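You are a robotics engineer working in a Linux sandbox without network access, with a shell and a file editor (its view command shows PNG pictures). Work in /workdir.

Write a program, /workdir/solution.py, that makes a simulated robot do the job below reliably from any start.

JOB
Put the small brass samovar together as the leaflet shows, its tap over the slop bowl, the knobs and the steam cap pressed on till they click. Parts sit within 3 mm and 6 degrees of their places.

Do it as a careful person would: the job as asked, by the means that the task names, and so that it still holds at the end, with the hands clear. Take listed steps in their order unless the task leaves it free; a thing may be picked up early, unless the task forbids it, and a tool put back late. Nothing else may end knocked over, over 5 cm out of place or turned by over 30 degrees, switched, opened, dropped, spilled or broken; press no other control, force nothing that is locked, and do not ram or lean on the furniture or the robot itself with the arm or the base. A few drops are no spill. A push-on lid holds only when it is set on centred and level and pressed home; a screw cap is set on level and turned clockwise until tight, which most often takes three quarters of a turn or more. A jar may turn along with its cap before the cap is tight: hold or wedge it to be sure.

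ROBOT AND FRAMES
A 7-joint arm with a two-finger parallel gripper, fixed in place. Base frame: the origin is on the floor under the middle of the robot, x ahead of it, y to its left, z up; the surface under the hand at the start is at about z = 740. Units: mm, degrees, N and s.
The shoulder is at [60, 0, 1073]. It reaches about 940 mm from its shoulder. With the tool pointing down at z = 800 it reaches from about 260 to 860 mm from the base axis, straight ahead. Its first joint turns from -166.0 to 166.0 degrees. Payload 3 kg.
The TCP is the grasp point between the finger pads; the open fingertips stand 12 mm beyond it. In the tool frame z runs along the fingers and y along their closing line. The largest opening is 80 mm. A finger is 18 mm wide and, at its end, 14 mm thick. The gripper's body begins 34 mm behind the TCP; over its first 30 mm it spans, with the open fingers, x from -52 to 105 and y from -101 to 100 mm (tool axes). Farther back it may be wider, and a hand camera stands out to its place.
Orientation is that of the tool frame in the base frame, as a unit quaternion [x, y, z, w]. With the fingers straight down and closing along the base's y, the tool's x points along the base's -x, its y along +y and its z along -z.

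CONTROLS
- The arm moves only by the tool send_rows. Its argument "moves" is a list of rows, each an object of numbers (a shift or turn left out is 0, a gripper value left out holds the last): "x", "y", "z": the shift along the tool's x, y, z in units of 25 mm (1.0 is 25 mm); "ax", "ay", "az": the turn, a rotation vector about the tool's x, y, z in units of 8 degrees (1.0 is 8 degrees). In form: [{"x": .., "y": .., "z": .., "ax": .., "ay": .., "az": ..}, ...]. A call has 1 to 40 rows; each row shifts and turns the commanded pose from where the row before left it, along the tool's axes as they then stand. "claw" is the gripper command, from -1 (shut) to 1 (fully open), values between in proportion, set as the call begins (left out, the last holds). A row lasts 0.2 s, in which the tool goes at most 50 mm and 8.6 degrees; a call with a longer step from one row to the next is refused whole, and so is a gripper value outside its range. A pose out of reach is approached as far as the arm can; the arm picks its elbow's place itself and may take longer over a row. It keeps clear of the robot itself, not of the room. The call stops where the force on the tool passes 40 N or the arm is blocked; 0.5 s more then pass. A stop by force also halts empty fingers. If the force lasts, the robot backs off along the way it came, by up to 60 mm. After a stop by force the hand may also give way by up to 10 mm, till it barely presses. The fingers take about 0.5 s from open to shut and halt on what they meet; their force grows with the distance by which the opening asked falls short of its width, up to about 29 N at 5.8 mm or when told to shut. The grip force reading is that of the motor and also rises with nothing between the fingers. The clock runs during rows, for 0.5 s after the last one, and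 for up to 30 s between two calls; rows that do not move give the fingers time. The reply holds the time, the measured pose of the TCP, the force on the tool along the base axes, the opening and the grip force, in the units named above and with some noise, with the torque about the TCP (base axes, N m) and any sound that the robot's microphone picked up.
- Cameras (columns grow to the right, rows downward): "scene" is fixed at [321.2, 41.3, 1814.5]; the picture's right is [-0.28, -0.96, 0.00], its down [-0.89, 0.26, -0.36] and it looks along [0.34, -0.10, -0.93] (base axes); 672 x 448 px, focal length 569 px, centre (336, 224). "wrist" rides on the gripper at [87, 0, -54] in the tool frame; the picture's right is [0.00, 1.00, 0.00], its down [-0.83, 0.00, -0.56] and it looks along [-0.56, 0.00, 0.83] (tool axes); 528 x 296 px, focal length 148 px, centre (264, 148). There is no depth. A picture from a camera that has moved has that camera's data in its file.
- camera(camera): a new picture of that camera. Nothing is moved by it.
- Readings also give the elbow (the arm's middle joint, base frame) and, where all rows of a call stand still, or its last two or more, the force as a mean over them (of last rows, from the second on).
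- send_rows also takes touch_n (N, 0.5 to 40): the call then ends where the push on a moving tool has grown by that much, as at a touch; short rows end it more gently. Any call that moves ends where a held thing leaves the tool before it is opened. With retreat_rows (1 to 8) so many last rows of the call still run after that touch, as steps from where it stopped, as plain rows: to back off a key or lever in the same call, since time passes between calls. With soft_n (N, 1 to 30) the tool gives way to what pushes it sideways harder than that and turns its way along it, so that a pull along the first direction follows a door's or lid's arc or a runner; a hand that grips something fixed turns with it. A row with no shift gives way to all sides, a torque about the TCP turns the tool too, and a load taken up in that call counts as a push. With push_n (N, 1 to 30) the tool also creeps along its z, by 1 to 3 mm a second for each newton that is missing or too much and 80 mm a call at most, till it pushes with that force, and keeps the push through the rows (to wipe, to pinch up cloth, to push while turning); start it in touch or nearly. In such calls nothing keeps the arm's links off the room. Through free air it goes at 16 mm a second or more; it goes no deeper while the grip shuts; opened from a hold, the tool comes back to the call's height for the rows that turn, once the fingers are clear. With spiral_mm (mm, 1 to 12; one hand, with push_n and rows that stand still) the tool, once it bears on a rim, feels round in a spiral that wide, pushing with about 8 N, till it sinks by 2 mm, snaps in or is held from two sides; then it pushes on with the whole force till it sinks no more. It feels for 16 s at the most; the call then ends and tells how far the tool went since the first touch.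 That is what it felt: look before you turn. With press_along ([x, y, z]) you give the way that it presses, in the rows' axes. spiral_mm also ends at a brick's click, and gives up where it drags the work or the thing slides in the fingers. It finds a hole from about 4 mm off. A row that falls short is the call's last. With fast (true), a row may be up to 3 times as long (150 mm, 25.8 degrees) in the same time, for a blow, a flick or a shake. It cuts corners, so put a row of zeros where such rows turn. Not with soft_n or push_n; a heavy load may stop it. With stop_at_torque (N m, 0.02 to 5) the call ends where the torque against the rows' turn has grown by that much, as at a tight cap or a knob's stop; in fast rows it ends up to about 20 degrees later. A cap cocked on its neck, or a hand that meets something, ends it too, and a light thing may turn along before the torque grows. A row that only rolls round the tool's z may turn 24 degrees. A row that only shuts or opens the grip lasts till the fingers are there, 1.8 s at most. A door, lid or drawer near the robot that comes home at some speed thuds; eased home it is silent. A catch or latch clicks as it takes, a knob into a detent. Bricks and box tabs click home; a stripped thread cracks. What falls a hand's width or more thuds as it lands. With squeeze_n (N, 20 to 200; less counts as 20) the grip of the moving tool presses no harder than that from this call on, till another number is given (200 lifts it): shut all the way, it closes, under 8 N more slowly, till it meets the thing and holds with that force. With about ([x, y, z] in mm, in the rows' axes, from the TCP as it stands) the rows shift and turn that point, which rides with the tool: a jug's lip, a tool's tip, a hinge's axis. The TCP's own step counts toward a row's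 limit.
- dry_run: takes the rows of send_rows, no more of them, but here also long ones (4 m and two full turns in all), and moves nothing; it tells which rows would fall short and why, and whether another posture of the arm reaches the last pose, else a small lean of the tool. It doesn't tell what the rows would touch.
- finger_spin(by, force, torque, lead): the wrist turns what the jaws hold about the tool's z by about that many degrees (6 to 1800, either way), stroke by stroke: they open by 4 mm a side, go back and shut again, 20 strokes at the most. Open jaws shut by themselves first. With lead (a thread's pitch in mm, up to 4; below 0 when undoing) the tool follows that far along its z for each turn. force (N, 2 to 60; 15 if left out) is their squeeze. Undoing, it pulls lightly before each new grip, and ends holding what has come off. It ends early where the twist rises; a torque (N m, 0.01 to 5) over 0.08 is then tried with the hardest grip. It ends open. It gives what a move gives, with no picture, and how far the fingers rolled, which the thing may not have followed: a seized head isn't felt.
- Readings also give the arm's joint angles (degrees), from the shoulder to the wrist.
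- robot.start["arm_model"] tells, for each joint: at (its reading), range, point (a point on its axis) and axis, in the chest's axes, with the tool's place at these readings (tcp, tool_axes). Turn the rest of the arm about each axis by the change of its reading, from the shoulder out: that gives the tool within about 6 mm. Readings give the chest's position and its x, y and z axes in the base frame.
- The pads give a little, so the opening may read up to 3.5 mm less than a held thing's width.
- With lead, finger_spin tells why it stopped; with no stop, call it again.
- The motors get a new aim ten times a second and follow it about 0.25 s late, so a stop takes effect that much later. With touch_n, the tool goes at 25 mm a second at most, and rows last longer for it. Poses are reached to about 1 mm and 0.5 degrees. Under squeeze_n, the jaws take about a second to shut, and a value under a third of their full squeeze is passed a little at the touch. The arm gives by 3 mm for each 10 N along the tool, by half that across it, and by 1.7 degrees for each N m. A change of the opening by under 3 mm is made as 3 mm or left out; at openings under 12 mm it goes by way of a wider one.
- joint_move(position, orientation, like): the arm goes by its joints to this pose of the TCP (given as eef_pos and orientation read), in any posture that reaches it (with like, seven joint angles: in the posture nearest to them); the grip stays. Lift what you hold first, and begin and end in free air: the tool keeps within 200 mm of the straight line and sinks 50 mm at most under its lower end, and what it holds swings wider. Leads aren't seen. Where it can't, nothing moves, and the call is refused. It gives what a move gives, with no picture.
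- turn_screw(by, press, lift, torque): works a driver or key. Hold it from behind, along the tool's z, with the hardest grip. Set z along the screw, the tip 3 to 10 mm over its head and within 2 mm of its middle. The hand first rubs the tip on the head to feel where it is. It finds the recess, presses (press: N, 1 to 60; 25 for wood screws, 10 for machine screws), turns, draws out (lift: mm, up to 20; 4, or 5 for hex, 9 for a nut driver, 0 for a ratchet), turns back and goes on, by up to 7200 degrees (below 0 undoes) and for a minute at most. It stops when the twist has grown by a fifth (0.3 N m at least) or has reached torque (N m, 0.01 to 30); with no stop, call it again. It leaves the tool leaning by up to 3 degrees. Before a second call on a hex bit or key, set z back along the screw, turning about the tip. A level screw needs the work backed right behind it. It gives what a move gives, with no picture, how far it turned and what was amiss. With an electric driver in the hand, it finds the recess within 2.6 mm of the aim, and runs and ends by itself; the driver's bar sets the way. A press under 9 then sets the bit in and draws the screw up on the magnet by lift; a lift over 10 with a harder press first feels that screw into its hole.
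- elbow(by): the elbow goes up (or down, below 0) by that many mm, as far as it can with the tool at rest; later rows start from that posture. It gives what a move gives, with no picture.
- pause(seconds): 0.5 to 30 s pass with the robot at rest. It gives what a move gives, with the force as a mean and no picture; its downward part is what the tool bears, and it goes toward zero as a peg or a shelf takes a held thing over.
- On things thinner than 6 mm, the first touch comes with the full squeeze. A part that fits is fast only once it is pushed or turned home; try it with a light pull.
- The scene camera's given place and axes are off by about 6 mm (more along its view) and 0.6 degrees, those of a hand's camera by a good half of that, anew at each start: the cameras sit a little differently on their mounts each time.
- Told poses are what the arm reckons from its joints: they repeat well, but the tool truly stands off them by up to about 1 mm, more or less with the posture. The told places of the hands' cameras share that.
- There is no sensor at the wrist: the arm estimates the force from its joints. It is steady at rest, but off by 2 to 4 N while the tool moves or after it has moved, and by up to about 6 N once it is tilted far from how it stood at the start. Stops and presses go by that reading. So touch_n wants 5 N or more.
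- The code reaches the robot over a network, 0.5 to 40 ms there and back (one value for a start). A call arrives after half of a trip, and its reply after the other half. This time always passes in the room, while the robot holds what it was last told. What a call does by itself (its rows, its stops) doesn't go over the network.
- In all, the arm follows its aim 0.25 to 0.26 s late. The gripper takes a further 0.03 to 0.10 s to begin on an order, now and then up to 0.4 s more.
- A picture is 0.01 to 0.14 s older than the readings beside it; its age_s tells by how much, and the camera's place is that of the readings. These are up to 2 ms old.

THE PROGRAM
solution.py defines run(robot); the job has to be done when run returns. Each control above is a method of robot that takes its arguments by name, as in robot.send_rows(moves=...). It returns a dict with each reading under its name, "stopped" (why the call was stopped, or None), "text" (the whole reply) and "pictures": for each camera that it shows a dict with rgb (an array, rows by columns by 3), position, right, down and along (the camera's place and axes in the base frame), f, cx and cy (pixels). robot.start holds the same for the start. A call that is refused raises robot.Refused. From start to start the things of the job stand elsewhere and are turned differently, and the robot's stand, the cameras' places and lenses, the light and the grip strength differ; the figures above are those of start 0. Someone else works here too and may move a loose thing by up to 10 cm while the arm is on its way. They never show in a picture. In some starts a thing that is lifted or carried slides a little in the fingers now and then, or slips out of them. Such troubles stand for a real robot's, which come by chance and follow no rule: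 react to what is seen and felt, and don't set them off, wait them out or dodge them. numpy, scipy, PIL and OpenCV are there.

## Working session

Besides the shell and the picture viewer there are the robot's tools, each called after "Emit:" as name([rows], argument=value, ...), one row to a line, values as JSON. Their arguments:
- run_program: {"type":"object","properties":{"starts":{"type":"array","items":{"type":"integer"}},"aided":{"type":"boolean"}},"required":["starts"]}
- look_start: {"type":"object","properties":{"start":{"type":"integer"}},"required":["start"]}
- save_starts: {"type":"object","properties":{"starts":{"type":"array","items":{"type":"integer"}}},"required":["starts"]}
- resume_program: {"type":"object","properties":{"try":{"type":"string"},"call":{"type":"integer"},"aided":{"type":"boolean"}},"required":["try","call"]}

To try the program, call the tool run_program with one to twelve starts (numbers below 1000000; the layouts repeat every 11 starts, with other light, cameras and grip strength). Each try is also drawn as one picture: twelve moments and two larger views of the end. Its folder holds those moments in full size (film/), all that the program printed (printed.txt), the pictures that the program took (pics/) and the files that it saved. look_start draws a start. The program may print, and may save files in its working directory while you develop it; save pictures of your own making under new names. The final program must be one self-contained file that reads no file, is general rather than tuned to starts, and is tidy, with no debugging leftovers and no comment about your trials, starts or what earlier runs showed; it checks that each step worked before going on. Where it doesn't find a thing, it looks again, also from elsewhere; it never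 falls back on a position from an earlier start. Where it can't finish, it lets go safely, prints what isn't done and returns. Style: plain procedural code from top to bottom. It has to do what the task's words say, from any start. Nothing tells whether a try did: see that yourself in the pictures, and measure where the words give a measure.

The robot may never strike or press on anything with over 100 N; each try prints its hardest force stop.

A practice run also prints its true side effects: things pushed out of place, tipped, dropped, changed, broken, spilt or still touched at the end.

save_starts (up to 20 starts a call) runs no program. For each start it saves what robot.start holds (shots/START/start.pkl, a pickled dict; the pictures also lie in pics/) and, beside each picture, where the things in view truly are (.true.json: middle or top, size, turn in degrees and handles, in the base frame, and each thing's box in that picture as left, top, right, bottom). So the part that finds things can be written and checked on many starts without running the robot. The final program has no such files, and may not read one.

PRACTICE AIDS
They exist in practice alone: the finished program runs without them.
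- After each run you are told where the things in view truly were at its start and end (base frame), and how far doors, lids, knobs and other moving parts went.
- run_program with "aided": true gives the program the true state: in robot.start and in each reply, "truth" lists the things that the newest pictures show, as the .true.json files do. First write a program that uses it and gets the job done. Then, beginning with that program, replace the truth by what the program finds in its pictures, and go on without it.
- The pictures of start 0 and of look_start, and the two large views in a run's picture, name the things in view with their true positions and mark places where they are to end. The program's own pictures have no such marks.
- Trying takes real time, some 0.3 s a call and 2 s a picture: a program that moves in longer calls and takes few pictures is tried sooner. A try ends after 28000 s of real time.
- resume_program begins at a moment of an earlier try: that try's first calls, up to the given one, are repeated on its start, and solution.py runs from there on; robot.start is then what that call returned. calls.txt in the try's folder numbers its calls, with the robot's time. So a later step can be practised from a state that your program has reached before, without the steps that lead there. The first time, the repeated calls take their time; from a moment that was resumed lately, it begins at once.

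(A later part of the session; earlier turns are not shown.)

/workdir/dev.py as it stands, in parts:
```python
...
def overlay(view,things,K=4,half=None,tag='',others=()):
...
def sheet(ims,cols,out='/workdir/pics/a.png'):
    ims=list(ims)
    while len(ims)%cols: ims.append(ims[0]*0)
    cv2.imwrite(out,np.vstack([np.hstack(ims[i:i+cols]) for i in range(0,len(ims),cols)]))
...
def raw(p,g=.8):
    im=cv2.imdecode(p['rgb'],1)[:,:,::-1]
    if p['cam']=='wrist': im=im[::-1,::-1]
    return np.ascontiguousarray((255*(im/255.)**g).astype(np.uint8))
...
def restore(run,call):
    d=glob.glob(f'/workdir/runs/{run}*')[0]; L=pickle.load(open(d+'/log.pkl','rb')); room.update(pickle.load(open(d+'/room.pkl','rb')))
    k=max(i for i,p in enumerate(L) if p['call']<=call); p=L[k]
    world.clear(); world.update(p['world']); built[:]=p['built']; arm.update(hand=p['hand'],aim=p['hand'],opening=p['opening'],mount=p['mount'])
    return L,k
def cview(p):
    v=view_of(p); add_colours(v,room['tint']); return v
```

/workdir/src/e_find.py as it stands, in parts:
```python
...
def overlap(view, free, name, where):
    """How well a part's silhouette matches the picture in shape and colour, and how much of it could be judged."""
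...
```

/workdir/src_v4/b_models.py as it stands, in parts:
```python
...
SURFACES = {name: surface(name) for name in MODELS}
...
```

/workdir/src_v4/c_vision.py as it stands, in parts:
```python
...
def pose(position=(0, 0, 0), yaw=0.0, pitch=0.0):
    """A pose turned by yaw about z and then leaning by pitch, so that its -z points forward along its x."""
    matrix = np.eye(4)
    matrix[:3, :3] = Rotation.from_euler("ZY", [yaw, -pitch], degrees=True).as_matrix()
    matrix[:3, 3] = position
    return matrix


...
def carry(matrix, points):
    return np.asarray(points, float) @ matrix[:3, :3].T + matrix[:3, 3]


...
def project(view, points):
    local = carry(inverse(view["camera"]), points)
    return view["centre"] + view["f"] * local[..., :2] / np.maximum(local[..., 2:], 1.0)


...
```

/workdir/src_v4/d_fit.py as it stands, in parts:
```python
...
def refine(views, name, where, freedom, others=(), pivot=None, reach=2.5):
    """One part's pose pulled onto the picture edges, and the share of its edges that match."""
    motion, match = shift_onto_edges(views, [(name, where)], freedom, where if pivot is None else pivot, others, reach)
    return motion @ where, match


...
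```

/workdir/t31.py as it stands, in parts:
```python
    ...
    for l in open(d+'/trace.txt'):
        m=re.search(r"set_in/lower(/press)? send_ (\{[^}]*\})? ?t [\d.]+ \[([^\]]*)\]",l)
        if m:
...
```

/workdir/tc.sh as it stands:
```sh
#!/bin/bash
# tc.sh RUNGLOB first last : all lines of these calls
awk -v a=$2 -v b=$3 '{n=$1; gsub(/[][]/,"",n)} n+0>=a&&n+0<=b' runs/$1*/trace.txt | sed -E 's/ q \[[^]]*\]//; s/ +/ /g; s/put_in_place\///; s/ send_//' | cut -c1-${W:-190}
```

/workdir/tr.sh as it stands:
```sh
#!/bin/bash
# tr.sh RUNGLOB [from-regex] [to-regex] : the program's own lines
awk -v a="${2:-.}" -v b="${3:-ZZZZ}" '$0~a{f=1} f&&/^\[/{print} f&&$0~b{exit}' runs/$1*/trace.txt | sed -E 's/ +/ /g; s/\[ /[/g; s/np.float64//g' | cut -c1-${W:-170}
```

```bash
cd /workdir && W=150 ./tc.sh 031_start22 207 246 | grep -vE "picture|stack|in sight|guide|held" | sed -E 's/install\/set_in//; s/STOP.*/STOP/; s/ w [0-9. ]*//; s/ t [0-9.]*//' | head -48
```

```text
 [207] install/pick_up [471.9, -187.5, 767.1] F [0.1, 0.2, -0.3]
 [208]  [586.6, 106.2, 782.9] F [0.0, 0.3, -0.5]
 [209]  [799.4, 36.1, 944.4] F [0.6, 1.2, -1.1]
[210] lid [ 0. -0. -0.1] match 0.32 err [-0. 0.7 -0. ] -0.6
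 [211] /lower [798.6, 36.4, 932.6] F [-0.6, 0.1, 1.0]
 [212] /lower {'touch_n': 8} [799.1, 36.9, 929.6] F [-0.3, -0.2, 1.3]STOP
[212] SHORT (0, 0) [ 1.3 -0.6 8.6] 1.3
 [213]  [799.0, 36.9, 944.8] F [0.0, 0.6, 0.1]
[214] lid [ 0.1 -0. -0.1] match 0.33 err [ 0.8 0.8 -0. ] 0.3
 [215] /lower [799.1, 36.9, 932.6] F [-0.1, 0.3, -0.1]
 [216] /lower {'touch_n': 8} [799.4, 37.3, 929.0] F [-0.4, 0.2, -0.2]STOP
[216] SHORT (0, 0) [ 1.4 -0.3 8. ] -0.2
 [217]  [799.1, 37.1, 944.8] F [-0.4, 1.1, 0.2]
[218] lid [ 0. -0. -1.2] match 0.33 err [ 0.8 0.9 -0. ] -0.9
 [219] /lower [799.3, 35.6, 933.2] F [-0.5, 0.0, 0.5]
 [220] /lower {'touch_n': 8} [799.6, 36.3, 930.0] F [-0.7, -0.3, 1.0]STOP
[220] SHORT (-1.2, 0) [ 1. -1.5 8.9] 1.0
 [221]  [799.3, 37.4, 945.0] F [-0.9, 0.5, 0.3]
[222] lid [ 0. 0. -0.2] match 0.33 err [ 0.6 1. -0. ] -1.2
 [223] /lower [799.4, 38.4, 932.8] F [0.2, -0.2, -0.3]
 [224] /lower {'touch_n': 8} [799.9, 38.6, 929.0] F [-0.7, -0.5, 0.5]STOP
[224] SHORT (1.2, 0) [0.8 0.8 7.8] 0.5
 [225]  [799.7, 37.3, 945.4] F [-0.7, -0.7, -0.5]
[226] lid [-0. 0. 0.] match 0.34 err [-0.4 1. -0. ] -1.8
 [227] /lower [798.8, 37.0, 932.7] F [0.0, 0.8, 0.0]
 [228] /lower {'touch_n': 8} [799.3, 37.6, 929.1] F [-0.5, 1.2, 0.7]STOP
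[228] SHORT (0, 1.2) [ 0. -0.2 7.9] 0.7
 [229]  [800.1, 36.9, 944.0] F [-1.4, -0.2, -0.8]
[230] lid [0.1 0. 1.2] match 0.34 err [-0.1 0.9 -0. ] 0.1
 [231] /lower [800.3, 36.9, 932.7] F [-0.4, 0.0, -0.9]
 [232] /lower {'touch_n': 8} [800.3, 36.7, 930.3] F [-0.7, 0.6, 0.0]STOP
[232] SHORT (0, -1.2) [ 2.2 -0.9 9.2] 0.0
 [233]  [798.9, 36.9, 945.2] F [0.1, 0.5, 0.0]
[234] lid [-0. -0. -0.9] match 0.34 err [-0.2 0.9 -0. ] -0.8
 [235] /lower [797.4, 35.3, 932.9] F [-0.7, 0.2, 0.3]
 [236] /lower {'touch_n': 8} [797.8, 35.2, 930.5] F [-0.7, 0.5, 0.8]STOP
[236] SHORT (-1.4, 1.4) [-0.5 -2.6 9.3] 0.8
 [237]  [798.9, 37.3, 944.8] F [-0.1, 1.1, -1.1]
[238] lid [-0. 0. -1.7] match 0.35 err [-0.1 0.9 -0. ] -1.8
 [239] /lower [801.1, 34.8, 933.2] F [-0.8, 0.2, -0.6]
 [240] /lower {'touch_n': 8} [801.1, 35.2, 930.7] F [-1.2, 0.2, -0.1]STOP
[240] SHORT (-1.4, -1.4) [ 1.9 -2. 9.5] -0.1
 [241]  [799.9, 36.7, 944.8] F [0.4, -0.3, -0.5]
[242] lid [ 0. -0. -0.3] match 0.34 err [-0.2 2. -0. ] -1.3
 [243] /lower [798.9, 39.3, 932.5] F [-1.1, 0.1, 0.4]
 [244] /lower {'touch_n': 8} [798.8, 39.1, 923.8] F [-0.9, 0.7, 0.0]
 [245] /lower/press [798.5, 38.9, 922.0] F [-0.8, 0.2, 0.8]
 [246] /lower/press [798.7, 38.9, 921.8] F [-1.3, 0.2, 3.7]
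```

```bash
cd /workdir && W=150 ./tr.sh 031_start21 'plan grate' | head -8; W=150 ./tr.sh 031_start21 'plan ash' 'plan slop'; W=150 ./tr.sh 031_start20 'plan teapot' 'WOULD' | grep -vE "stack|in sight|fit " | head -30
```

```text
[100] plan grate 225 [('0.00', '[632.8 406. 760. ] yaw 30 tilt 0', 330, 11.3)]
[103] fit grate match 0.49 loose 0.58 [0.1 0.1 -0.5 -0.9 1.4 0. ]
[103] sight grate [631.9 406. 740. ] yaw -0 tilt 0 match 0.49 shape 0.92 err [-0.1 -0. 0. ]
[105] fit grate match 0.49 loose 0.55 [0.3 0.2 -0.6 -0.6 1. 0. ]
[105] sight grate [632. 405.9 740. ] yaw -0 tilt 0 match 0.49 shape 0.92 err [-0. -0.1 0. ]
[114] search grate [(0.98, '[631.9 405.9 740. ] t0 d0'), (0.65, '[623.3 400.8 759.7] t138 d0'), (0.24, '[765. 236.4 763. ] t180 d180')]
[123] fits 0.83 [632.3 406.1 738.9] t1 d9 | 0.81 [632.9 406.2 740. ] t0 d0 | 0.42 [637.1 407.9 754.1] t144 d-158
[123] inspect grate at [632.1 405.9 744.1] 0.83 [632.3 406.1 738.9] t1 d9 [{'name': 'fire grate', 'centre': [632.0, 406.0, 751.0], 'size': [49.0, 49.0
[12] plan ash cup 130 [('0.06', '[632.1 195.5 763. ] yaw 15 tilt 0', 15, 34.8)]
[15] fit ash cup match 0.56 loose 0.62 [0.9 0.3 -0.7 0.5 -1.3 0. ]
[15] sight ash cup [631. 194.8 740. ] yaw -0 tilt 0 match 0.56 shape 0.79 err [-0. -0.2 0. ]
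[17] fit ash cup match 0.57 loose 0.61 [0.7 0.3 -0.4 0.6 -0.9 0. ]
[17] sight ash cup [630.9 194.8 740. ] yaw -0 tilt 0 match 0.57 shape 0.81 err [-0.1 -0.2 0. ]
[21] gripped ash cup 33.6 match 0.60 [-1.1 -0. -0.2 0.2 0.1 -0.2] err [-0.7 -0.2 0. ]
[25] held ash cup [0.6 -0.2] match 0.56 [0.7 -0.3 -0.4] 0.57
[25] stack [-0.8 -1.1 0.7] match 0.48
[27] SHORT (0, 0) [1.1 0. 7.8] 1.4
[29] held ash cup [0.3 -0.4] match 0.60 [0.4 -0.5 -0.4] 0.62
[29] stack [-0.3 0.1 0.3] match 0.45
[31] SHORT (0, 0) [0.8 -0.3 7.5] -0.1
[33] held ash cup [0.5 -0.4] match 0.59 [0.7 -0.6 -0.4] 0.61
[33] stack [0.2 0. 0.2] match 0.39
[35] lowered (-1.2, 0) [0.7 -0.2 1.6] 1.6
[39] fit ash cup match 0.47 loose 0.52 [0.8 0.9 -0.5 1.8 -0.7 -0. ]
[39] placed ash cup [0.8 0.2 0. 0. 0. 15.2] match 0.47 err [0. -0.4 0. ]
[39] plan slop bowl 182 [('0.00', '[568.6 61.9 762. ] yaw 15 tilt 0', 345, 57)]
[412] plan teapot 123 [('0.37', '[669.6 -258.5 800. ] yaw -65 tilt 0', 0, 47)]
[414] sight teapot [668.1 -256.2 742.7] yaw -5 tilt 1 match 0.43 shape 0.92 err [0.1 2.8 2.7] 0.1
[416] sight teapot [668. -256.2 742.7] yaw -5 tilt 1 match 0.40 shape 0.92 err [0. 2.8 2.7] 0.2
[420] gripped teapot 46.8 match 0.30 [-1.5 0. 0. -0. 0.1 -0.4] err [-0.6 3.5 2.7] 0.0
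[424] held teapot [0.8 -0.7] match 0.26 [0.8 -1. -1.8] 0.32
[424] turned in hand 1.983716000810192e-16
[424] guide crown [-0.8 -0.8 -0. ] match 0.45 err [-0.3 0.1 0. ]
[426] SHORT (0, 0) [0. 0.3 8.3] 2.2
[428] held teapot [3.1 0.1] match 0.21 [0.8 -0.8 -5.6] 0.35
[428] SLID
[428] turned in hand 2.000000000000001
[428] guide crown [1. -0.3 0. ] match 0.42 err [0.6 0.6 0. ]
[430] SHORT (0, 0) [-1.1 0.6 9.5] 2.8
[432] held teapot [3.3 -2.8] match 0.18 [0.2 -2.3 -7.8] 0.27
[432] turned in hand 0.9999999999999994
[432] guide crown [0.5 -0.8 0. ] match 0.42 err [-0. 0.8 0. ]
[434] SHORT (-1.2, 0) [-1.9 1.9 9.5] 2.5
[436] held teapot [4. -1.1] match 0.19 [0.1 -2.5 -12.1] 0.29
[436] turned in hand -0.9999999999999994
[436] guide crown [-0.2 -1. 0. ] match 0.44 err [0.6 -0.2 0. ]
[438] SHORT (1.2, 0) [-1.7 -2.9 12.4] 2.4
[440] held teapot [3.5 -1.3] match 0.18 [-0.5 -2.7 -12.5] 0.30
[440] turned in hand 1.1291911947564616e-16
[440] guide crown [-0.1 0. 0. ] match 0.39 err [0.5 -0.1 0. ]
[442] SHORT (0, 1.2) [-1.4 -3.2 12.4] 2.5
[444] held teapot [2.8 -1.8] match 0.17 [-1.4 -2.9 -12.5] 0.29
[444] turned in hand 3.040209251328989e-16
[444] guide crown [0.4 -0.2 0. ] match 0.41 err [0.8 0.6 0. ]
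[446] SHORT (0, -1.2) [-3.4 -6.1 12.9] 1.7
[454] WOULD NOT GO IN teapot [773. 5.2 970.2] yaw 4 tilt 0
```

```bash
cd /workdir && W=330 ./tc.sh 031_start21 104 109 | grep -vE "picture|fit |sight"; W=150 ./tr.sh 031_start19 'plan crown' | grep -vE "stack|in sight|fit |search|fits" | sed -E "s/\[\{'name[^}]*'centre': (\[[^]]*\]).*/ TRUE \1/" | head -50
```

```text
 [104] install/pick_up t 188.6 [634.8, 399.7, 835.9] F [-0.3, 2.5, 1.9] w 32.4 0.0 ['out of reach, approached as far as the arm can: row 1 (row 1: joint 1 at its end (1 is at the shoulder); short by 5.0 mm and 0.0 degrees)']
 [106] install/pick_up t 189.9 [635.9, 398.9, 824.6] F [0.2, 2.2, 2.3] w 32.4 0.1 ['out of reach, approached as far as the arm can: row 3 (row 3: joint 1 at its end (1 is at the shoulder); short by 6.0 mm and 0.0 degrees)']
 [107] install/pick_up {'touch_n': 9} t 192.4 [632.8, 399.5, 793.3] F [1.1, 1.8, 0.5] w 32.4 0.0 ['out of reach, approached as far as the arm can: row 10 (row 10: joint 1, 2 at its end (1 is at the shoulder); short by 5.0 mm and 0.0 degrees)']
 [108] install/pick_up t 193.6 [632.5, 399.5, 820.2] F [2.0, 2.4, 2.2] w 32.4 0.1 
 [109] install/pick_up/find_again/search_for/look_from/travel t 195.3 [634.3, 399.0, 930.3] F [1.2, 1.5, 1.3] w 32.4 0.0 ['out of reach, approached as far as the arm can: row 6 (row 6: joint 1 at its end (1 is at the shoulder); short by 5.0 mm and 4.0 degrees)']
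[368] plan crown 29 [('1.45', '[677.3 -108.2 777.1] yaw 30 tilt 8', 330, 58)]
[370] sight crown [676.7 -108.8 740. ] yaw -0 tilt 0 match 0.37 shape 0.87 err [0.7 -0.8 0. ]
[372] sight crown [676.8 -108.6 740. ] yaw -0 tilt 0 match 0.37 shape 0.88 err [0.8 -0.6 0. ]
[376] gripped crown 58.3 match 0.42 [0.7 -0.1 -0.3 0.3 -0.1 0. ] err [0.7 0.3 0. ]
[378] DROPPED crown [677.3 -108.3 836.4] yaw 0 tilt 0
[390] inspect crown at [584.5 -17.1 768. ] 0.48 [585.8 -14.3 780. ] t180 d180  TRUE [586.0, -14.0, 760.0]
[390] plan crown 251 [('34.23', '[585.8 -14.3 776. ] yaw -0 tilt 24', None, (45.8))]
[392] sight crown [586.3 -14.8 780. ] yaw 0 tilt 180 match 0.24 shape 0.74 err [0.3 -0.8 40. ]
[394] sight crown [586.6 -14.6 780. ] yaw 0 tilt 180 match 0.26 shape 0.75 err [0.6 -0.6 40. ]
[398] gripped crown 46.6 match 0.30 [-0.1 0.3 -0.4 -0. 0. -0.1] err [0.4 0.6 40. ]
[400] put down crown ('[520. 160. 772.7] yaw 30 tilt 62', 'tilt 94')
[402] held crown [-0.4 0.3] match 0.31 [-0.3 0.3 -0. ] 0.31
[413] inspect crown at [503.4 151. 771.4] 0.65 [530.2 159.8 763.5] t79 d-155  TRUE [512.0, 151.0, 767.0]
[413] plan crown 453 [('4.25', '[496.2 144.2 770.5] yaw 25 tilt 8', None, (60.4))]
[415] sight crown [530.4 159.3 763.5] yaw 25 tilt 79 match 0.26 shape 0.92 err [18.4 8.3 37.5]
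[417] sight crown [530.4 159.7 763.5] yaw 25 tilt 79 match 0.25 shape 0.92 err [18.4 8.7 37.5]
[421] gripped crown 58.1 match 0.33 [-0.3 -0.6 0.7 -0.1 -0.2 0.2] err [17.7 8.6 37.5]
[423] put down crown ('[480. 160. 780.2] yaw 30 tilt 64', 'tilt 8')
[425] held crown [1.6 -2.4] match 0.28 [2. -2.4 1.2] 0.32
[437] inspect crown at [483.2 161.1 766.2] 0.73 [486.1 162.5 740. ] t0 d0  TRUE [486.0, 162.0, 760.0]
[437] plan crown 300 [('0.00', '[486.1 162.5 776. ] yaw 15 tilt 0', 345, 58)]
[439] sight crown [486. 161.9 740. ] yaw -0 tilt 0 match 0.37 shape 0.84 err [0. -0.1 0. ]
[441] sight crown [486.3 162.5 740. ] yaw -0 tilt 0 match 0.37 shape 0.91 err [0.3 0.5 0. ]
[445] gripped crown 58.8 match 0.47 [0.5 -0. 0.5 0. 0. -0.3] err [0.5 0.6 0. ]
[447] DROPPED crown [514.5 148.2 763.7] yaw -2 tilt 0
[459] inspect crown at [484.2 143.3 762.4] 0.76 [484.8 143.5 740. ] t0 d0  TRUE [484.0, 144.0, 760.0]
[459] plan crown 300 [('0.00', '[484.8 143.5 776. ] yaw 15 tilt 0', 345, 58)]
[461] sight crown [484.3 143.2 740. ] yaw -0 tilt 0 match 0.40 shape 0.88 err [0.3 -0.8 0. ]
[463] sight crown [484.7 143.8 740. ] yaw -0 tilt 0 match 0.38 shape 0.91 err [0.7 -0.2 0. ]
[467] gripped crown 58.3 match 0.48 [-0.3 0.2 0.5 -0.1 0.1 -0.1] err [0.9 -0.2 0. ]
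[469] DROPPED crown [605.8 129.2 825. ] yaw -12 tilt 0
[481] inspect crown at [692.2 108.5 757.6] 0.40 [691.2 125.9 762.3] t76 d-85  TRUE [691.0, 108.0, 760.0]
[509] inspect crown at [667. 92. 768.] 0.44 [709.3 106.1 762.3] t76 d178  TRUE [691.0, 108.0, 760.0]
[530] inspect crown at [691.2 108.1 757.6] 0.42 [688. 126. 755.8] t71 d-81  TRUE [691.0, 108.0, 760.0]
[541] inspect crown at [676.9 89.1 768. ] 0.45 [691.9 126.4 762.3] t76 d-95  TRUE [691.0, 108.0, 760.0]
[564] END built 12 pictures 171 cpu 187
```

```bash
cd /workdir && grep -E "^   \[" runs/031_start21/trace.txt | grep " q \[" | sed -E 's/ +/ /g; s/install\///; s/ send_//; s/ t [0-9.]+//; s/F \[[^]]*\] w [0-9. ]*//; s/\{[^}]*\}//' | awk '{n=$1; gsub(/[][]/,"",n)} n+0>=60&&n+0<=104' | cut -c1-150; ./tc.sh 031_start19 481 481 | cut -c1-400; grep "^\[481\] inspect" runs/031_start19/trace.txt | cut -c60-400
```

```text
 [60] pick_up/find_again/search_for/inspect/look_round/look_from/travel [576.9, 142.6, 799.0] q [133, -52, -119, 124, -67, 49, -76] 
 [61] pick_up/find_again/search_for/inspect/look_round/look_from/raise_elbow elbow  [576.5, 142.8, 798.7] q [157, -33, -144, 127, -38, 31, -92] ['out 
 [63] pick_up/travel  [591.2, 127.6, 835.6] q [144, -34, -132, 125, -41, 39, 26] 
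 [64] pick_up/raise_elbow elbow  [591.4, 127.4, 835.7] q [156, -28, -144, 126, -29, 34, 19] ['out of reach, approached as far as the arm can: row 1']
 [66] pick_up [591.0, 127.2, 790.6] q [152, -37, -142, 124, -43, 33, 27] 
 [68] pick_up [590.8, 128.4, 785.1] q [152, -38, -141, 124, -45, 33, 29] 
 [69] pick_up  [591.0, 127.5, 762.2] q [146, -46, -136, 121, -57, 37, 36] 
 [70] pick_up/set_fingers  [591.0, 127.3, 762.1] q [146, -46, -136, 121, -57, 37, 36] 
 [72] pick_up [590.8, 127.6, 770.0] q [143, -47, -132, 121, -59, 40, 37] 
 [73] put_in_place/set_in [655.1, 13.4, 784.2] q [136, -49, -134, 112, -53, 43, 35] 
 [74] put_in_place/set_in/raise_elbow elbow  [655.6, 14.3, 784.1] q [155, -39, -154, 114, -30, 34, 22] ['out of reach, approached as far as the arm ca
 [76] put_in_place/set_in/lower [655.7, 14.3, 771.9] q [150, -42, -150, 113, -37, 34, 26] 
 [77] put_in_place/set_in/lower  [656.0, 13.9, 767.8] q [146, -45, -145, 112, -43, 37, 30] 
 [78] put_in_place/let_go/set_fingers  [656.0, 13.9, 767.9] q [146, -45, -145, 112, -43, 37, 30] 
 [79] put_in_place/let_go [656.0, 13.4, 794.5] q [138, -46, -136, 113, -48, 42, 32] 
 [80] put_in_place  [656.0, 14.2, 815.5] q [136, -44, -134, 114, -46, 44, 31] 
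 [82] pick_up/travel  [539.6, 305.4, 852.9] q [154, -43, -120, 120, -52, 48, 36] 
 [83] pick_up/raise_elbow elbow  [539.9, 305.7, 852.9] q [163, -35, -130, 121, -41, 42, 30] ['out of reach, approached as far as the arm can: row 1']
 [85] pick_up [539.4, 304.1, 807.5] q [160, -46, -127, 119, -55, 44, 38] 
 [87] pick_up [539.0, 304.6, 801.8] q [159, -48, -127, 118, -57, 45, 39] 
 [88] pick_up  [539.4, 304.2, 778.0] q [155, -57, -122, 116, -68, 51, 44] 
 [89] pick_up/set_fingers  [539.4, 304.2, 778.0] q [155, -57, -122, 116, -68, 51, 44] 
 [91] pick_up [539.2, 304.0, 785.8] q [154, -57, -121, 117, -67, 51, 43] 
 [92] put_in_place/set_in [761.0, 14.7, 830.6] q [139, -65, -122, 86, -59, 64, 0] 
 [93] put_in_place/set_in/raise_elbow elbow  [761.5, 14.7, 830.8] q [158, -49, -151, 88, -28, 50, -13] ['out of reach, approached as far as the arm ca
 [95] put_in_place/set_in/lower [761.5, 14.6, 818.3] q [154, -52, -146, 88, -35, 52, -10] 
 [96] put_in_place/set_in/lower  [761.1, 14.3, 796.0] q [146, -61, -134, 86, -50, 56, -3] 
 [97] put_in_place/let_go/set_fingers  [761.0, 14.3, 796.1] q [146, -61, -134, 86, -50, 56, -3] 
 [98] put_in_place/let_go [761.1, 14.4, 825.2] q [144, -58, -132, 87, -49, 58, -4] 
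 [99] put_in_place  [761.0, 14.0, 845.0] q [143, -57, -130, 87, -48, 60, -4] 
 [101] pick_up/travel  [635.2, 400.6, 846.2] q [164, -93, -90, 85, -93, 90, 39] ['out of reach, approached as far as the arm can: row 14 (row 14: join
 [102] pick_up/raise_elbow elbow  [635.2, 400.6, 846.0] q [164, -91, -91, 85, -91, 88, 39] ['out of reach, approached as far as the arm can: row 1']
 [104] pick_up [634.8, 399.7, 835.9] q [164, -92, -91, 85, -92, 88, 39] ['out of reach, approached as far as the arm can: row 1 (row 1: joint 1 at its
 [481] picture 136 install/find_again/search_for/inspect/look_round/look_from
[481] fits 0.43 [692.5 108.3 776.6] t178 d158 | 0.43 [692.3 108. 780. ] t180 d180 | 0.40 [691.2 125.9 762.3] t76 d-85
[481] inspect crown at [692.2 108.5 757.6] 0.40 [691.2 125.9 762.3] t76 d-85 [{'name': 'samovar crown', 'centre': [691.0, 108.0, 760.0], 'size': [60.0, 60.0, 40.0], 'yaw': 115.0, 'tilt': 180
9 762.3] t76 d-85 [{'name': 'samovar crown', 'centre': [691.0, 108.0, 760.0], 'size': [60.0, 60.0, 40.0], 'yaw': 115.0, 'tilt': 180, 'foot_top_z': [740.0, 780.0]}]
```

```bash
cd /workdir && cat > t37.py <<'E'
from dev import *
L,k=restore('031_start19',481)
sheet([cv2.resize(raw(p),None,fx=1.25,fy=1.25,interpolation=cv2.INTER_CUBIC) for p in L[k-3:k+1]],2)
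E
python3 t37.py
```

```text
(no output)
```

View /workdir/pics/a.png

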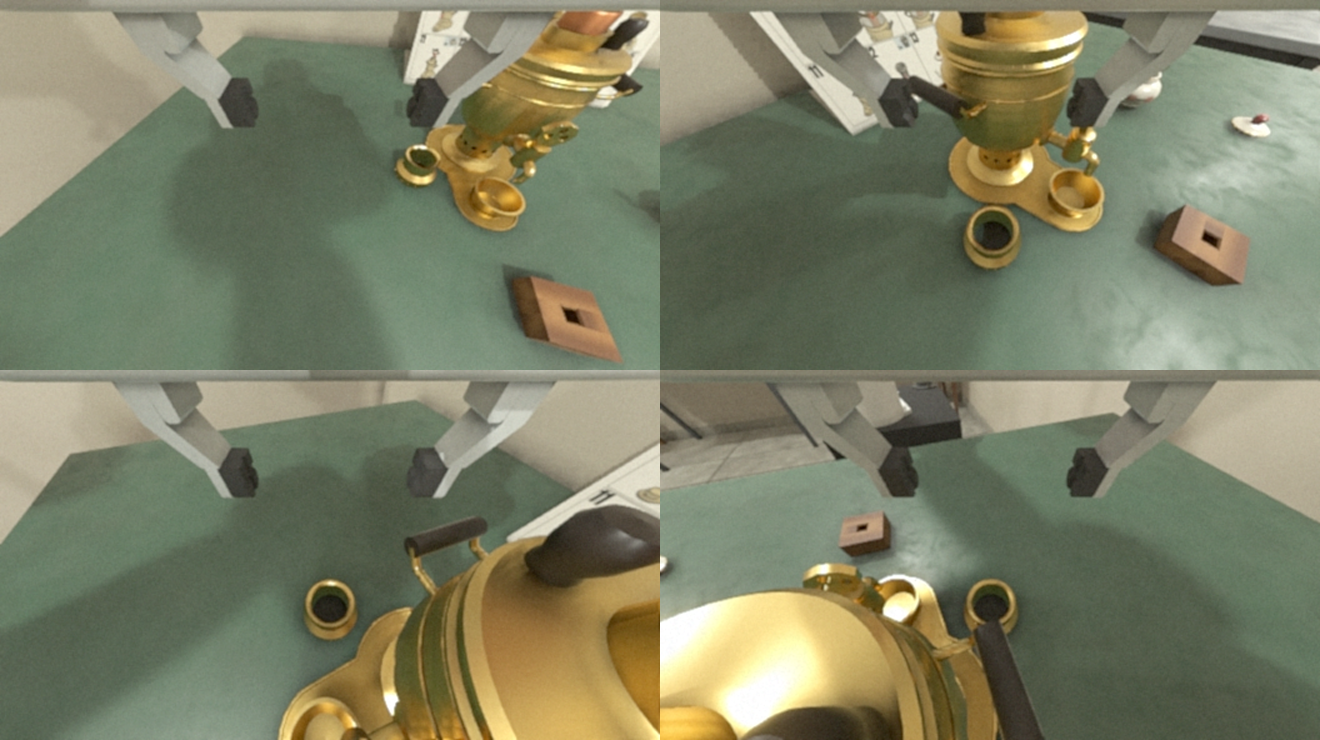

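```bash
cd /workdir && cat > t38.py <<'E'
from dev import *
L,k=restore('031_start19',481); ims=[]
def crop(v,T,n,K,half):
    px=project(v,carry(T,SURFACES[n].mean(0)))*K
    big=cv2.resize((255*np.clip(v['rgb'][:,:,::-1],0,1)**0.7).astype(np.uint8),None,fx=K,fy=K,interpolation=cv2.INTER_CUBIC)
    return cv2.getRectSubPix(big,(2*half,2*half),(float(px[0]),float(px[1])))[::-1,::-1].copy()
for call,xy,K in ((479,(692,108),5),(477,(692,108),5),(392,(586.3,-14.5),4),(394,(586.3,-14.5),3)):
    i=max(i for i,p in enumerate(L) if p['call']<=call); v=cview(L[i]); T=pose((*xy,780),0,180)
    T,m=refine([v],'crown',T,(1,1,0,0,0,0)); print(call,m,overlap(v,v['clear'],'crown',T))
    ims.append(np.vstack([crop(v,T,'crown',K,160),overlay(v,[('crown',T)],K,160)]))
sheet(ims,4)
E
python3 t38.py
```

```text
479 0.2761310584927147 (np.float64(0.6682743257705999), np.float64(1.0))
477 0.299635044174938 (np.float64(0.6551911773181949), np.float64(1.0))
392 0.241904939491819 (np.float64(0.7363687740258384), np.float64(1.0))
394 0.21605902616836314 (np.float64(0.7518426131406386), np.float64(1.0))
```

View /workdir/pics/a.png

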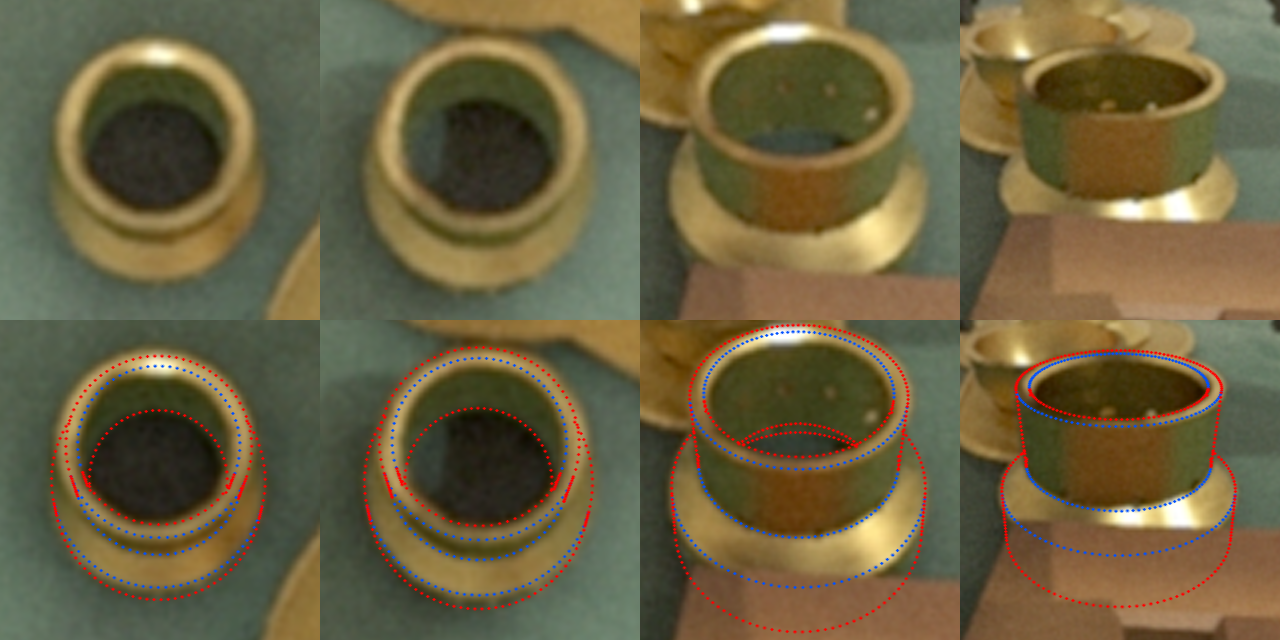

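```bash
cd /workdir; wc -l src/*.py; cat src/a_head.py src/f_motion.py src/g_plan.py
```

```text
   22 src/a_head.py
  113 src/b_models.py
  203 src/c_vision.py
  144 src/d_fit.py
  264 src/e_find.py
  105 src/f_motion.py
  200 src/g_plan.py
  218 src/h_look.py
  213 src/i_take.py
  227 src/j_job.py
 1709 total
"""Assemble the small brass samovar in the order of its leaflet.

Every part is modelled as a few solids of revolution. The models are fitted to the edges in the
pictures: to find a part, to see how it lies in the fingers, and to check that it sits in its place.
Poses are 4 x 4 matrices in the base frame; lengths are in mm, angles in degrees.
"""
from collections import namedtuple
from itertools import combinations, product

import cv2
import numpy as np
from scipy.sparse import coo_matrix
from scipy.sparse.csgraph import dijkstra
from scipy.spatial.transform import Rotation

arm = {}      # the latest readings, the commanded pose and the camera's mount
room = {}     # the table's tint, and where the leaflet stands
world = {}    # the pose of every part that has been found
held = {}     # the part in the fingers, with its pose in the hand and the grip that holds it
built = []    # the parts that sit in their places


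# ---------------------------------------------------------------- moving the hand
# The hand's frame is the tool's, turned so that z is up and the camera is behind when the fingers point down.

TOOL = np.diag([-1.0, 1.0, -1.0, 1.0])
SHOULDER = np.array([60.0, 0.0, 1073.0])
CAMERA = (-87.0, 0.0, 54.0)


def bearing_of(position):
    return np.degrees(np.arctan2(position[1] - SHOULDER[1], position[0] - SHOULDER[0]))


def note(reply):
    """Keep a reply's readings, and follow the held part, or mark that it is gone."""
    hand = np.eye(4)
    hand[:3, :3] = Rotation.from_quat(reply["orientation"]).as_matrix()
    hand[:3, 3] = reply["eef_pos"]
    sounds = " ".join(line for line in reply["text"].splitlines() if line.startswith("heard"))
    arm.update(hand=hand @ TOOL, opening=reply["grip_width"], push=reply["force"][2], joints=reply["joint angles"],
               clicked=arm.get("clicked", False) or "snap" in sounds or "click" in sounds)
    if held:
        world[held["name"]] = arm["hand"] @ held["pose"]
        if abs(arm["opening"] - held["grip"].width) > 4.5 or "left the tool" in reply["text"]:
            held.clear()


def coordinates(hand):
    """A hand pose as position, lean (a rotation vector) and yaw, with the yaw counted the way the wrist turns."""
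    axis = np.array([-hand[1, 2], hand[0, 2], 0.0])
    lean = Rotation.from_rotvec(axis * tilt_of(hand) / max(np.linalg.norm(axis), 1e-9), degrees=True)
    middle = bearing_of(hand[:3, 3]) + 45
    yaw = yaw_of(lean.inv().as_matrix() @ hand[:3, :3])
    return np.array([*hand[:3, 3], *lean.as_rotvec(degrees=True), middle + wrapped(yaw - middle)])


def placed_at(numbers):
    return twist(numbers[:6]) @ pose(yaw=numbers[6])


def between(first, last, step):
    """Hand poses on the straight way from one pose to another, at most step mm and 8 degrees apart."""
    start, change = coordinates(first), coordinates(last) - coordinates(first)
    count = int(max(np.linalg.norm(change[:3]) / step, (np.linalg.norm(change[3:6]) + abs(change[6])) / 8)) + 1
    return [placed_at(here) for here in np.linspace(start, start + change, count + 1)[1:]]


def rows_along(way):
    """The rows that take the commanded pose through a list of hand poses."""
    steps = [TOOL @ inverse(first) @ last @ TOOL for first, last in zip(way, way[1:])]
    numbers = [[*step[:3, 3] / 25, *Rotation.from_matrix(step[:3, :3]).as_rotvec(degrees=True) / 8] for step in steps]
    return [dict(zip(("x", "y", "z", "ax", "ay", "az"), map(float, row))) for row in numbers]


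def move(robot, *waypoints, step=40.0, halts=True, **options):
    """Go through the waypoints in straight lines. Tells whether the hand got to the last."""
    way, loaded = [arm["aim"]], bool(held)
    for waypoint in waypoints:
        way += between(way[-1], waypoint, step)
        if step > 10 and (halts or waypoint is waypoints[-1]):
            way += way[-1:] * 2
    for first in range(0, len(way) - 1, 40):
        part = way[first:first + 41]
        reply = robot.send_rows(moves=rows_along(part), **options)
        note(reply)
        arm["aim"] = part[-1].copy()
        if "on the row's line" in reply["text"]:
            arm["aim"] = min((hand for a, b in zip(part, part[1:]) for hand in between(a, b, 0.2)),
                             key=lambda hand: apart(hand, arm["hand"]))
        elif reply["stopped"] or "out of reach" in reply["text"]:
            arm["aim"] = arm["hand"]
        if reply["stopped"] or "out of reach" in reply["text"] or loaded != bool(held):
            return False
    if step > 10:
        arm["aim"] = placed_at(0.7 * coordinates(arm["aim"]) + 0.3 * coordinates(arm["hand"]))
    return apart(arm["hand"], way[-1]) < 6


def claw(width):
    return float(np.clip(width / 40 - 1, -1, 1))


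def set_fingers(robot, width):
    reply = robot.send_rows(moves=[{"x": 0.0}] * 3, claw=claw(width))
    note(reply)
    if reply["stopped"]:
        arm["aim"] = arm["hand"]
    return not reply["stopped"]


def raise_elbow(robot):
    """Bring the elbow back up if turning the wrist has swung it to one side."""
    if abs(arm["joints"][2]) > 15:
        try:
            note(robot.elbow(by=150))
        except robot.Refused:
            pass


def look(robot):
    view = prepare(robot.camera(camera="wrist")["pictures"]["wrist"], arm["mount"], arm["hand"], arm["opening"])
    if "tint" in room:
        add_colours(view, room["tint"])
    return view


# ---------------------------------------------------------------- keeping clear of things

MAP_CORNER, MAP_SHAPE, MAP_CELL = np.array([100.0, -800.0]), (550, 800), 2.0


def box(xs, ys, zs, spacing=5.0):
    """Points on the faces of a box."""
    axes = [np.linspace(*span, int((span[1] - span[0]) / spacing) + 2) for span in (xs, ys, zs)]
    points = np.stack(np.meshgrid(*axes), axis=-1).reshape(-1, 3)
    return points[((points == points.min(axis=0)) | (points == points.max(axis=0))).any(axis=1)]


def disc(radius, height, spacing=7.0):
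    points = np.mgrid[-radius:radius + 1:spacing, -radius:radius + 1:spacing, height:height + 1].reshape(3, -1).T
    return points[np.hypot(points[:, 0], points[:, 1]) <= radius]


FINGER = np.vstack([box((-9, 9), (0, 14.5), (-12, 5), 4), box((-9, 9), (2, 20), (5, 13), 4),
                    box((-9, 9), (2, 26.5), (13, 34))])
PALM = np.vstack([box((-16, 16), (-100, 100), (34, 38)), box((-32, 32), (-102, 102), (40, 100), 7),
                  box((32, 52), (-50, 50), (46, 100), 7), box((-105, -32), (-50, 50), (38, 80), 7),
                  disc(65, 100), disc(120, 170, 12)])


FOREARM = np.vstack([box((-260, 52), (-58, 58), (-56, 56), 16), box((-150, 52), (58, 132), (-56, 56), 12)])


def unit(vector):
    return vector / np.linalg.norm(vector)


def forearm_points(hand):
    """Points on the forearm, which bulges to the left at the wrist, for a hand pose with the elbow up."""
    flange = carry(hand, (0, 0, 207))
    wrist = flange - 88 * unit(flange - SHOULDER)
    for _ in range(3):
        span, out = np.clip(np.linalg.norm(wrist - SHOULDER), 100, 719), unit(wrist - SHOULDER)
        left = unit(np.array([-out[1], out[0], 0]))
        dip = np.arccos((span ** 2 + 393 ** 2 - 327 ** 2) / (2 * 393 * span)) + np.radians(12)
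        along = out * np.cos(dip) + np.cross(left, out) * np.sin(dip)
        side = unit(np.cross(hand[:3, 2], along))
        side *= np.sign(side @ left)
        wrist = flange - 88 * np.cross(side, hand[:3, 2])
    return wrist + FOREARM @ np.array([along, side, np.cross(along, side)])


def gripper_points(opening):
    """Points on the gripper and the wrist, in the hand's frame."""
    finger = FINGER + (0, opening / 2, 0)
    return np.vstack([finger, finger * (1, -1, 1), PALM])


def hand_points(opening):
    """Points on the gripper and on what it holds, in the hand's frame."""
    load = [carry(held["pose"], SURFACES[held["name"]][::5])] if held else []
    return np.vstack([gripper_points(opening), *load])


def everything_but(*names):
    return [(name, where) for name, where in world.items() if name not in names]


def obstacles():
    return everything_but(held.get("name"))


def cells(points):
    return tuple(np.clip(np.round((points[:, :2] - MAP_CORNER) / MAP_CELL), 0, np.subtract(MAP_SHAPE, 1)).astype(int).T)


def find_backdrop(views):
    """The heights of a map that holds the leaflet alone, as a steep slope that rises from its foot."""
    ground = np.dstack([*(np.indices(MAP_SHAPE) * MAP_CELL + MAP_CORNER[:, None, None]), np.full(MAP_SHAPE, TABLE)])
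    covered, seen = np.ones(MAP_SHAPE, bool), np.zeros(MAP_SHAPE, bool)
    for view in views:
        pixels = project(view, ground)
        shown = in_frame(view, pixels) & (sample(np.float32(unexplained(view, everything_but())), pixels) > 0.9)
        covered &= ~shown | (sample(np.float32(view["pale"]), pixels) > 0.5)
        seen |= shown
    large = cv2.morphologyEx(np.uint8(covered & seen & (ground[..., 0] > 800)), cv2.MORPH_OPEN, np.ones((5, 40)))
    behind = np.maximum.accumulate(large, axis=0).cumsum(axis=0) * MAP_CELL
    return np.float32(TABLE + np.where(behind > 0, np.minimum(15 + 3.5 * behind, 350), 0))


def height_map(things, margin):
    """How high things stand over each cell of the table, with each widened by a margin."""
    heights = room["backdrop"].copy()
    for name, where in things:
        points = carry(where, SURFACES[name]).astype(np.float32)
        np.maximum.at(heights, cells(points), points[:, 2])
    return widened(heights, margin / MAP_CELL)


def headroom(heights, points):
    """How far these points could sink before one of them meets something."""
    return (points[:, 2] - heights[cells(points)]).min()


def clearance(heights, hand, points):
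    """How far the hand could sink before the forearm or one of the points that ride with the hand meets something."""
    return min(headroom(heights, carry(hand, points)), headroom(heights, forearm_points(hand)))


def stretch(hand):
    """How far the wrist is from the shoulder with the hand at this pose."""
    flange = carry(hand, (0, 0, 210)) - SHOULDER
    along = flange @ hand[:3, 2]
    return np.hypot(np.sqrt(max(flange @ flange - along ** 2, 0)) - 88, along)


def reachable(hand):
    return 250 < stretch(hand) < 710 and abs(coordinates(hand)[6] - bearing_of(hand[:3, 3]) - 45) < 150


def awkwardness(hand, points, maps, lift):
    """The cost of working at a hand pose, coming from lift mm above it. Infinite where that can't be done."""
    if not (reachable(hand) and reachable(raised(hand, lift))):
        return np.inf
    placed = carry(hand, points)
    if headroom(maps[0], placed) < 0.5:
        return np.inf
    wide, forearm = maps[1][cells(placed)], forearm_points(hand)
    if headroom(maps[1], forearm) < 0:
        return np.inf
    crowding = ramp(-(placed[:, 2] - wide)[wide > TABLE].min(initial=8), -8, 4) + ramp(-headroom(maps[1], forearm), -30, 0)
    turn = wrapped(yaw_of(hand) - bearing_of(hand[:3, 3])) / 90
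    return 2.5 * crowding + 0.6 * turn ** 2 + tilt_of(hand) / 12 + 1.5 * ramp(stretch(hand), 694, 710)


def swept_levels(offsets, heights, cell):
    """How high the TCP must be over each cell for points that ride with it to clear, however the hand is turned."""
    radii = np.hypot(offsets[:, 0], offsets[:, 1])
    return np.max([widened(heights, (inner + 8) / cell + 0.5) - offsets[radii >= inner, 2].min()
                   for inner in np.arange(0, radii.max(), 8)], axis=0)


def cheapest_way(costs, levels, first, last):
    """The cells along the cheapest way over a grid, where a step costs by its cell, its length and its climb."""
    numbers = np.arange(costs.size).reshape(costs.shape)
    sources, targets, weights = [], [], []
    for step in ((0, 1), (1, 0), (1, 1), (1, -1), (1, 2), (2, 1), (1, -2), (2, -1)):
        here, there = numbers[2:-2, 2:-2].ravel(), np.roll(numbers, np.negative(step), (0, 1))[2:-2, 2:-2].ravel()
        length = np.hypot(np.hypot(*step), levels.flat[here] - levels.flat[there])
        sources, targets = sources + [here], targets + [there]
        weights.append(length * (costs.flat[here] + costs.flat[there]))
    graph = coo_matrix((np.concatenate(weights), (np.concatenate(sources), np.concatenate(targets))), (costs.size,) * 2)
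    previous = dijkstra(graph, directed=False, indices=numbers[last], return_predecessors=True)[1]
    way = [numbers[first]]
    while previous[way[-1]] >= 0:
        way.append(previous[way[-1]])
    return np.column_stack(np.unravel_index(way, costs.shape))


def route(goal):
    """Hand poses on a way to the goal that keeps a held part low, and over bare table as far as can be."""
    start, end, cell = coordinates(arm["hand"]), coordinates(goal), 3 * MAP_CELL
    fine = height_map(obstacles(), 10)
    heights = fine[::3, ::3]
    levels = swept_levels(carry(arm["hand"], hand_points(arm["opening"])) - start[:3], heights, cell) + 24
    ground = np.dstack(np.indices(heights.shape)) * cell + MAP_CORNER
    out = np.linalg.norm(ground - SHOULDER[:2], axis=2)
    farthest = max(np.linalg.norm(np.array([start, end])[:, :2] - SHOULDER[:2], axis=1).max(), 680)
    crowded = cv2.GaussianBlur(np.float32(widened(heights, 2) > TABLE), (0, 0), 3)
    costs = 25 + levels - levels.min() + 80 * crowded + 10 * np.maximum(0, np.maximum(out - farthest, 380 - out))
    first, last = (tuple(np.round((numbers[:2] - MAP_CORNER) / cell).astype(int)) for numbers in (start, end))
    way = cheapest_way(costs, levels / cell, first, last)
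    places = np.vstack([start[:2], ground[tuple(way[1:-1].T)], end[:2]])
    needed = levels[tuple(np.vstack([first, way[1:-1], last]).T)]
    ease = np.cumsum((farthest + 20 - np.linalg.norm(places - SHOULDER[:2], axis=1)).clip(10, 200) ** 2)
    turns = start[3:] + np.outer((ease - ease[0]) / (ease[-1] - ease[0]), end[3:] - start[3:])
    needed += [max(0, 30 - headroom(fine, forearm_points(placed_at(numbers))))
               for numbers in np.column_stack([places, needed, turns])]
    needed[-1] = max(needed[-1], end[2])
    along = np.concatenate([[0], np.linalg.norm(np.diff(places, axis=0), axis=1).cumsum()])
    needed = np.max(needed - 2.5 * abs(along - along[:, None]), axis=1)
    return [placed_at(numbers) for numbers in np.column_stack([places, needed, turns])] + [goal]


def way_over(goal):
    """The corners of a way to the goal that leads over everything."""
    points, heights = hand_points(80), height_map(obstacles(), 12)
    top = max(hand[2, 3] - clearance(heights, hand, points) + 20 for hand in between(arm["hand"], goal, 14.0))
    top = max(top, arm["hand"][2, 3], goal[2, 3])
    return [at_height(arm["aim"], top), at_height(goal, top), goal]


def travel(robot, goal, **options):
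    return move(robot, *way_over(goal), **options)


def in_reach(robot, goal):
    """Whether the joints let a leaning hand travel to a pose. Where they let an upright one go is known."""
    if tilt_of(goal) < 30:
        return True
    up, over, _ = way_over(goal)
    across = between(up, over, 40.0)
    way = [arm["aim"], up, *across[::len(across) // 30 + 1], over, goal]
    return "every row is in reach" in robot.dry_run(moves=rows_along(way))["text"]
```

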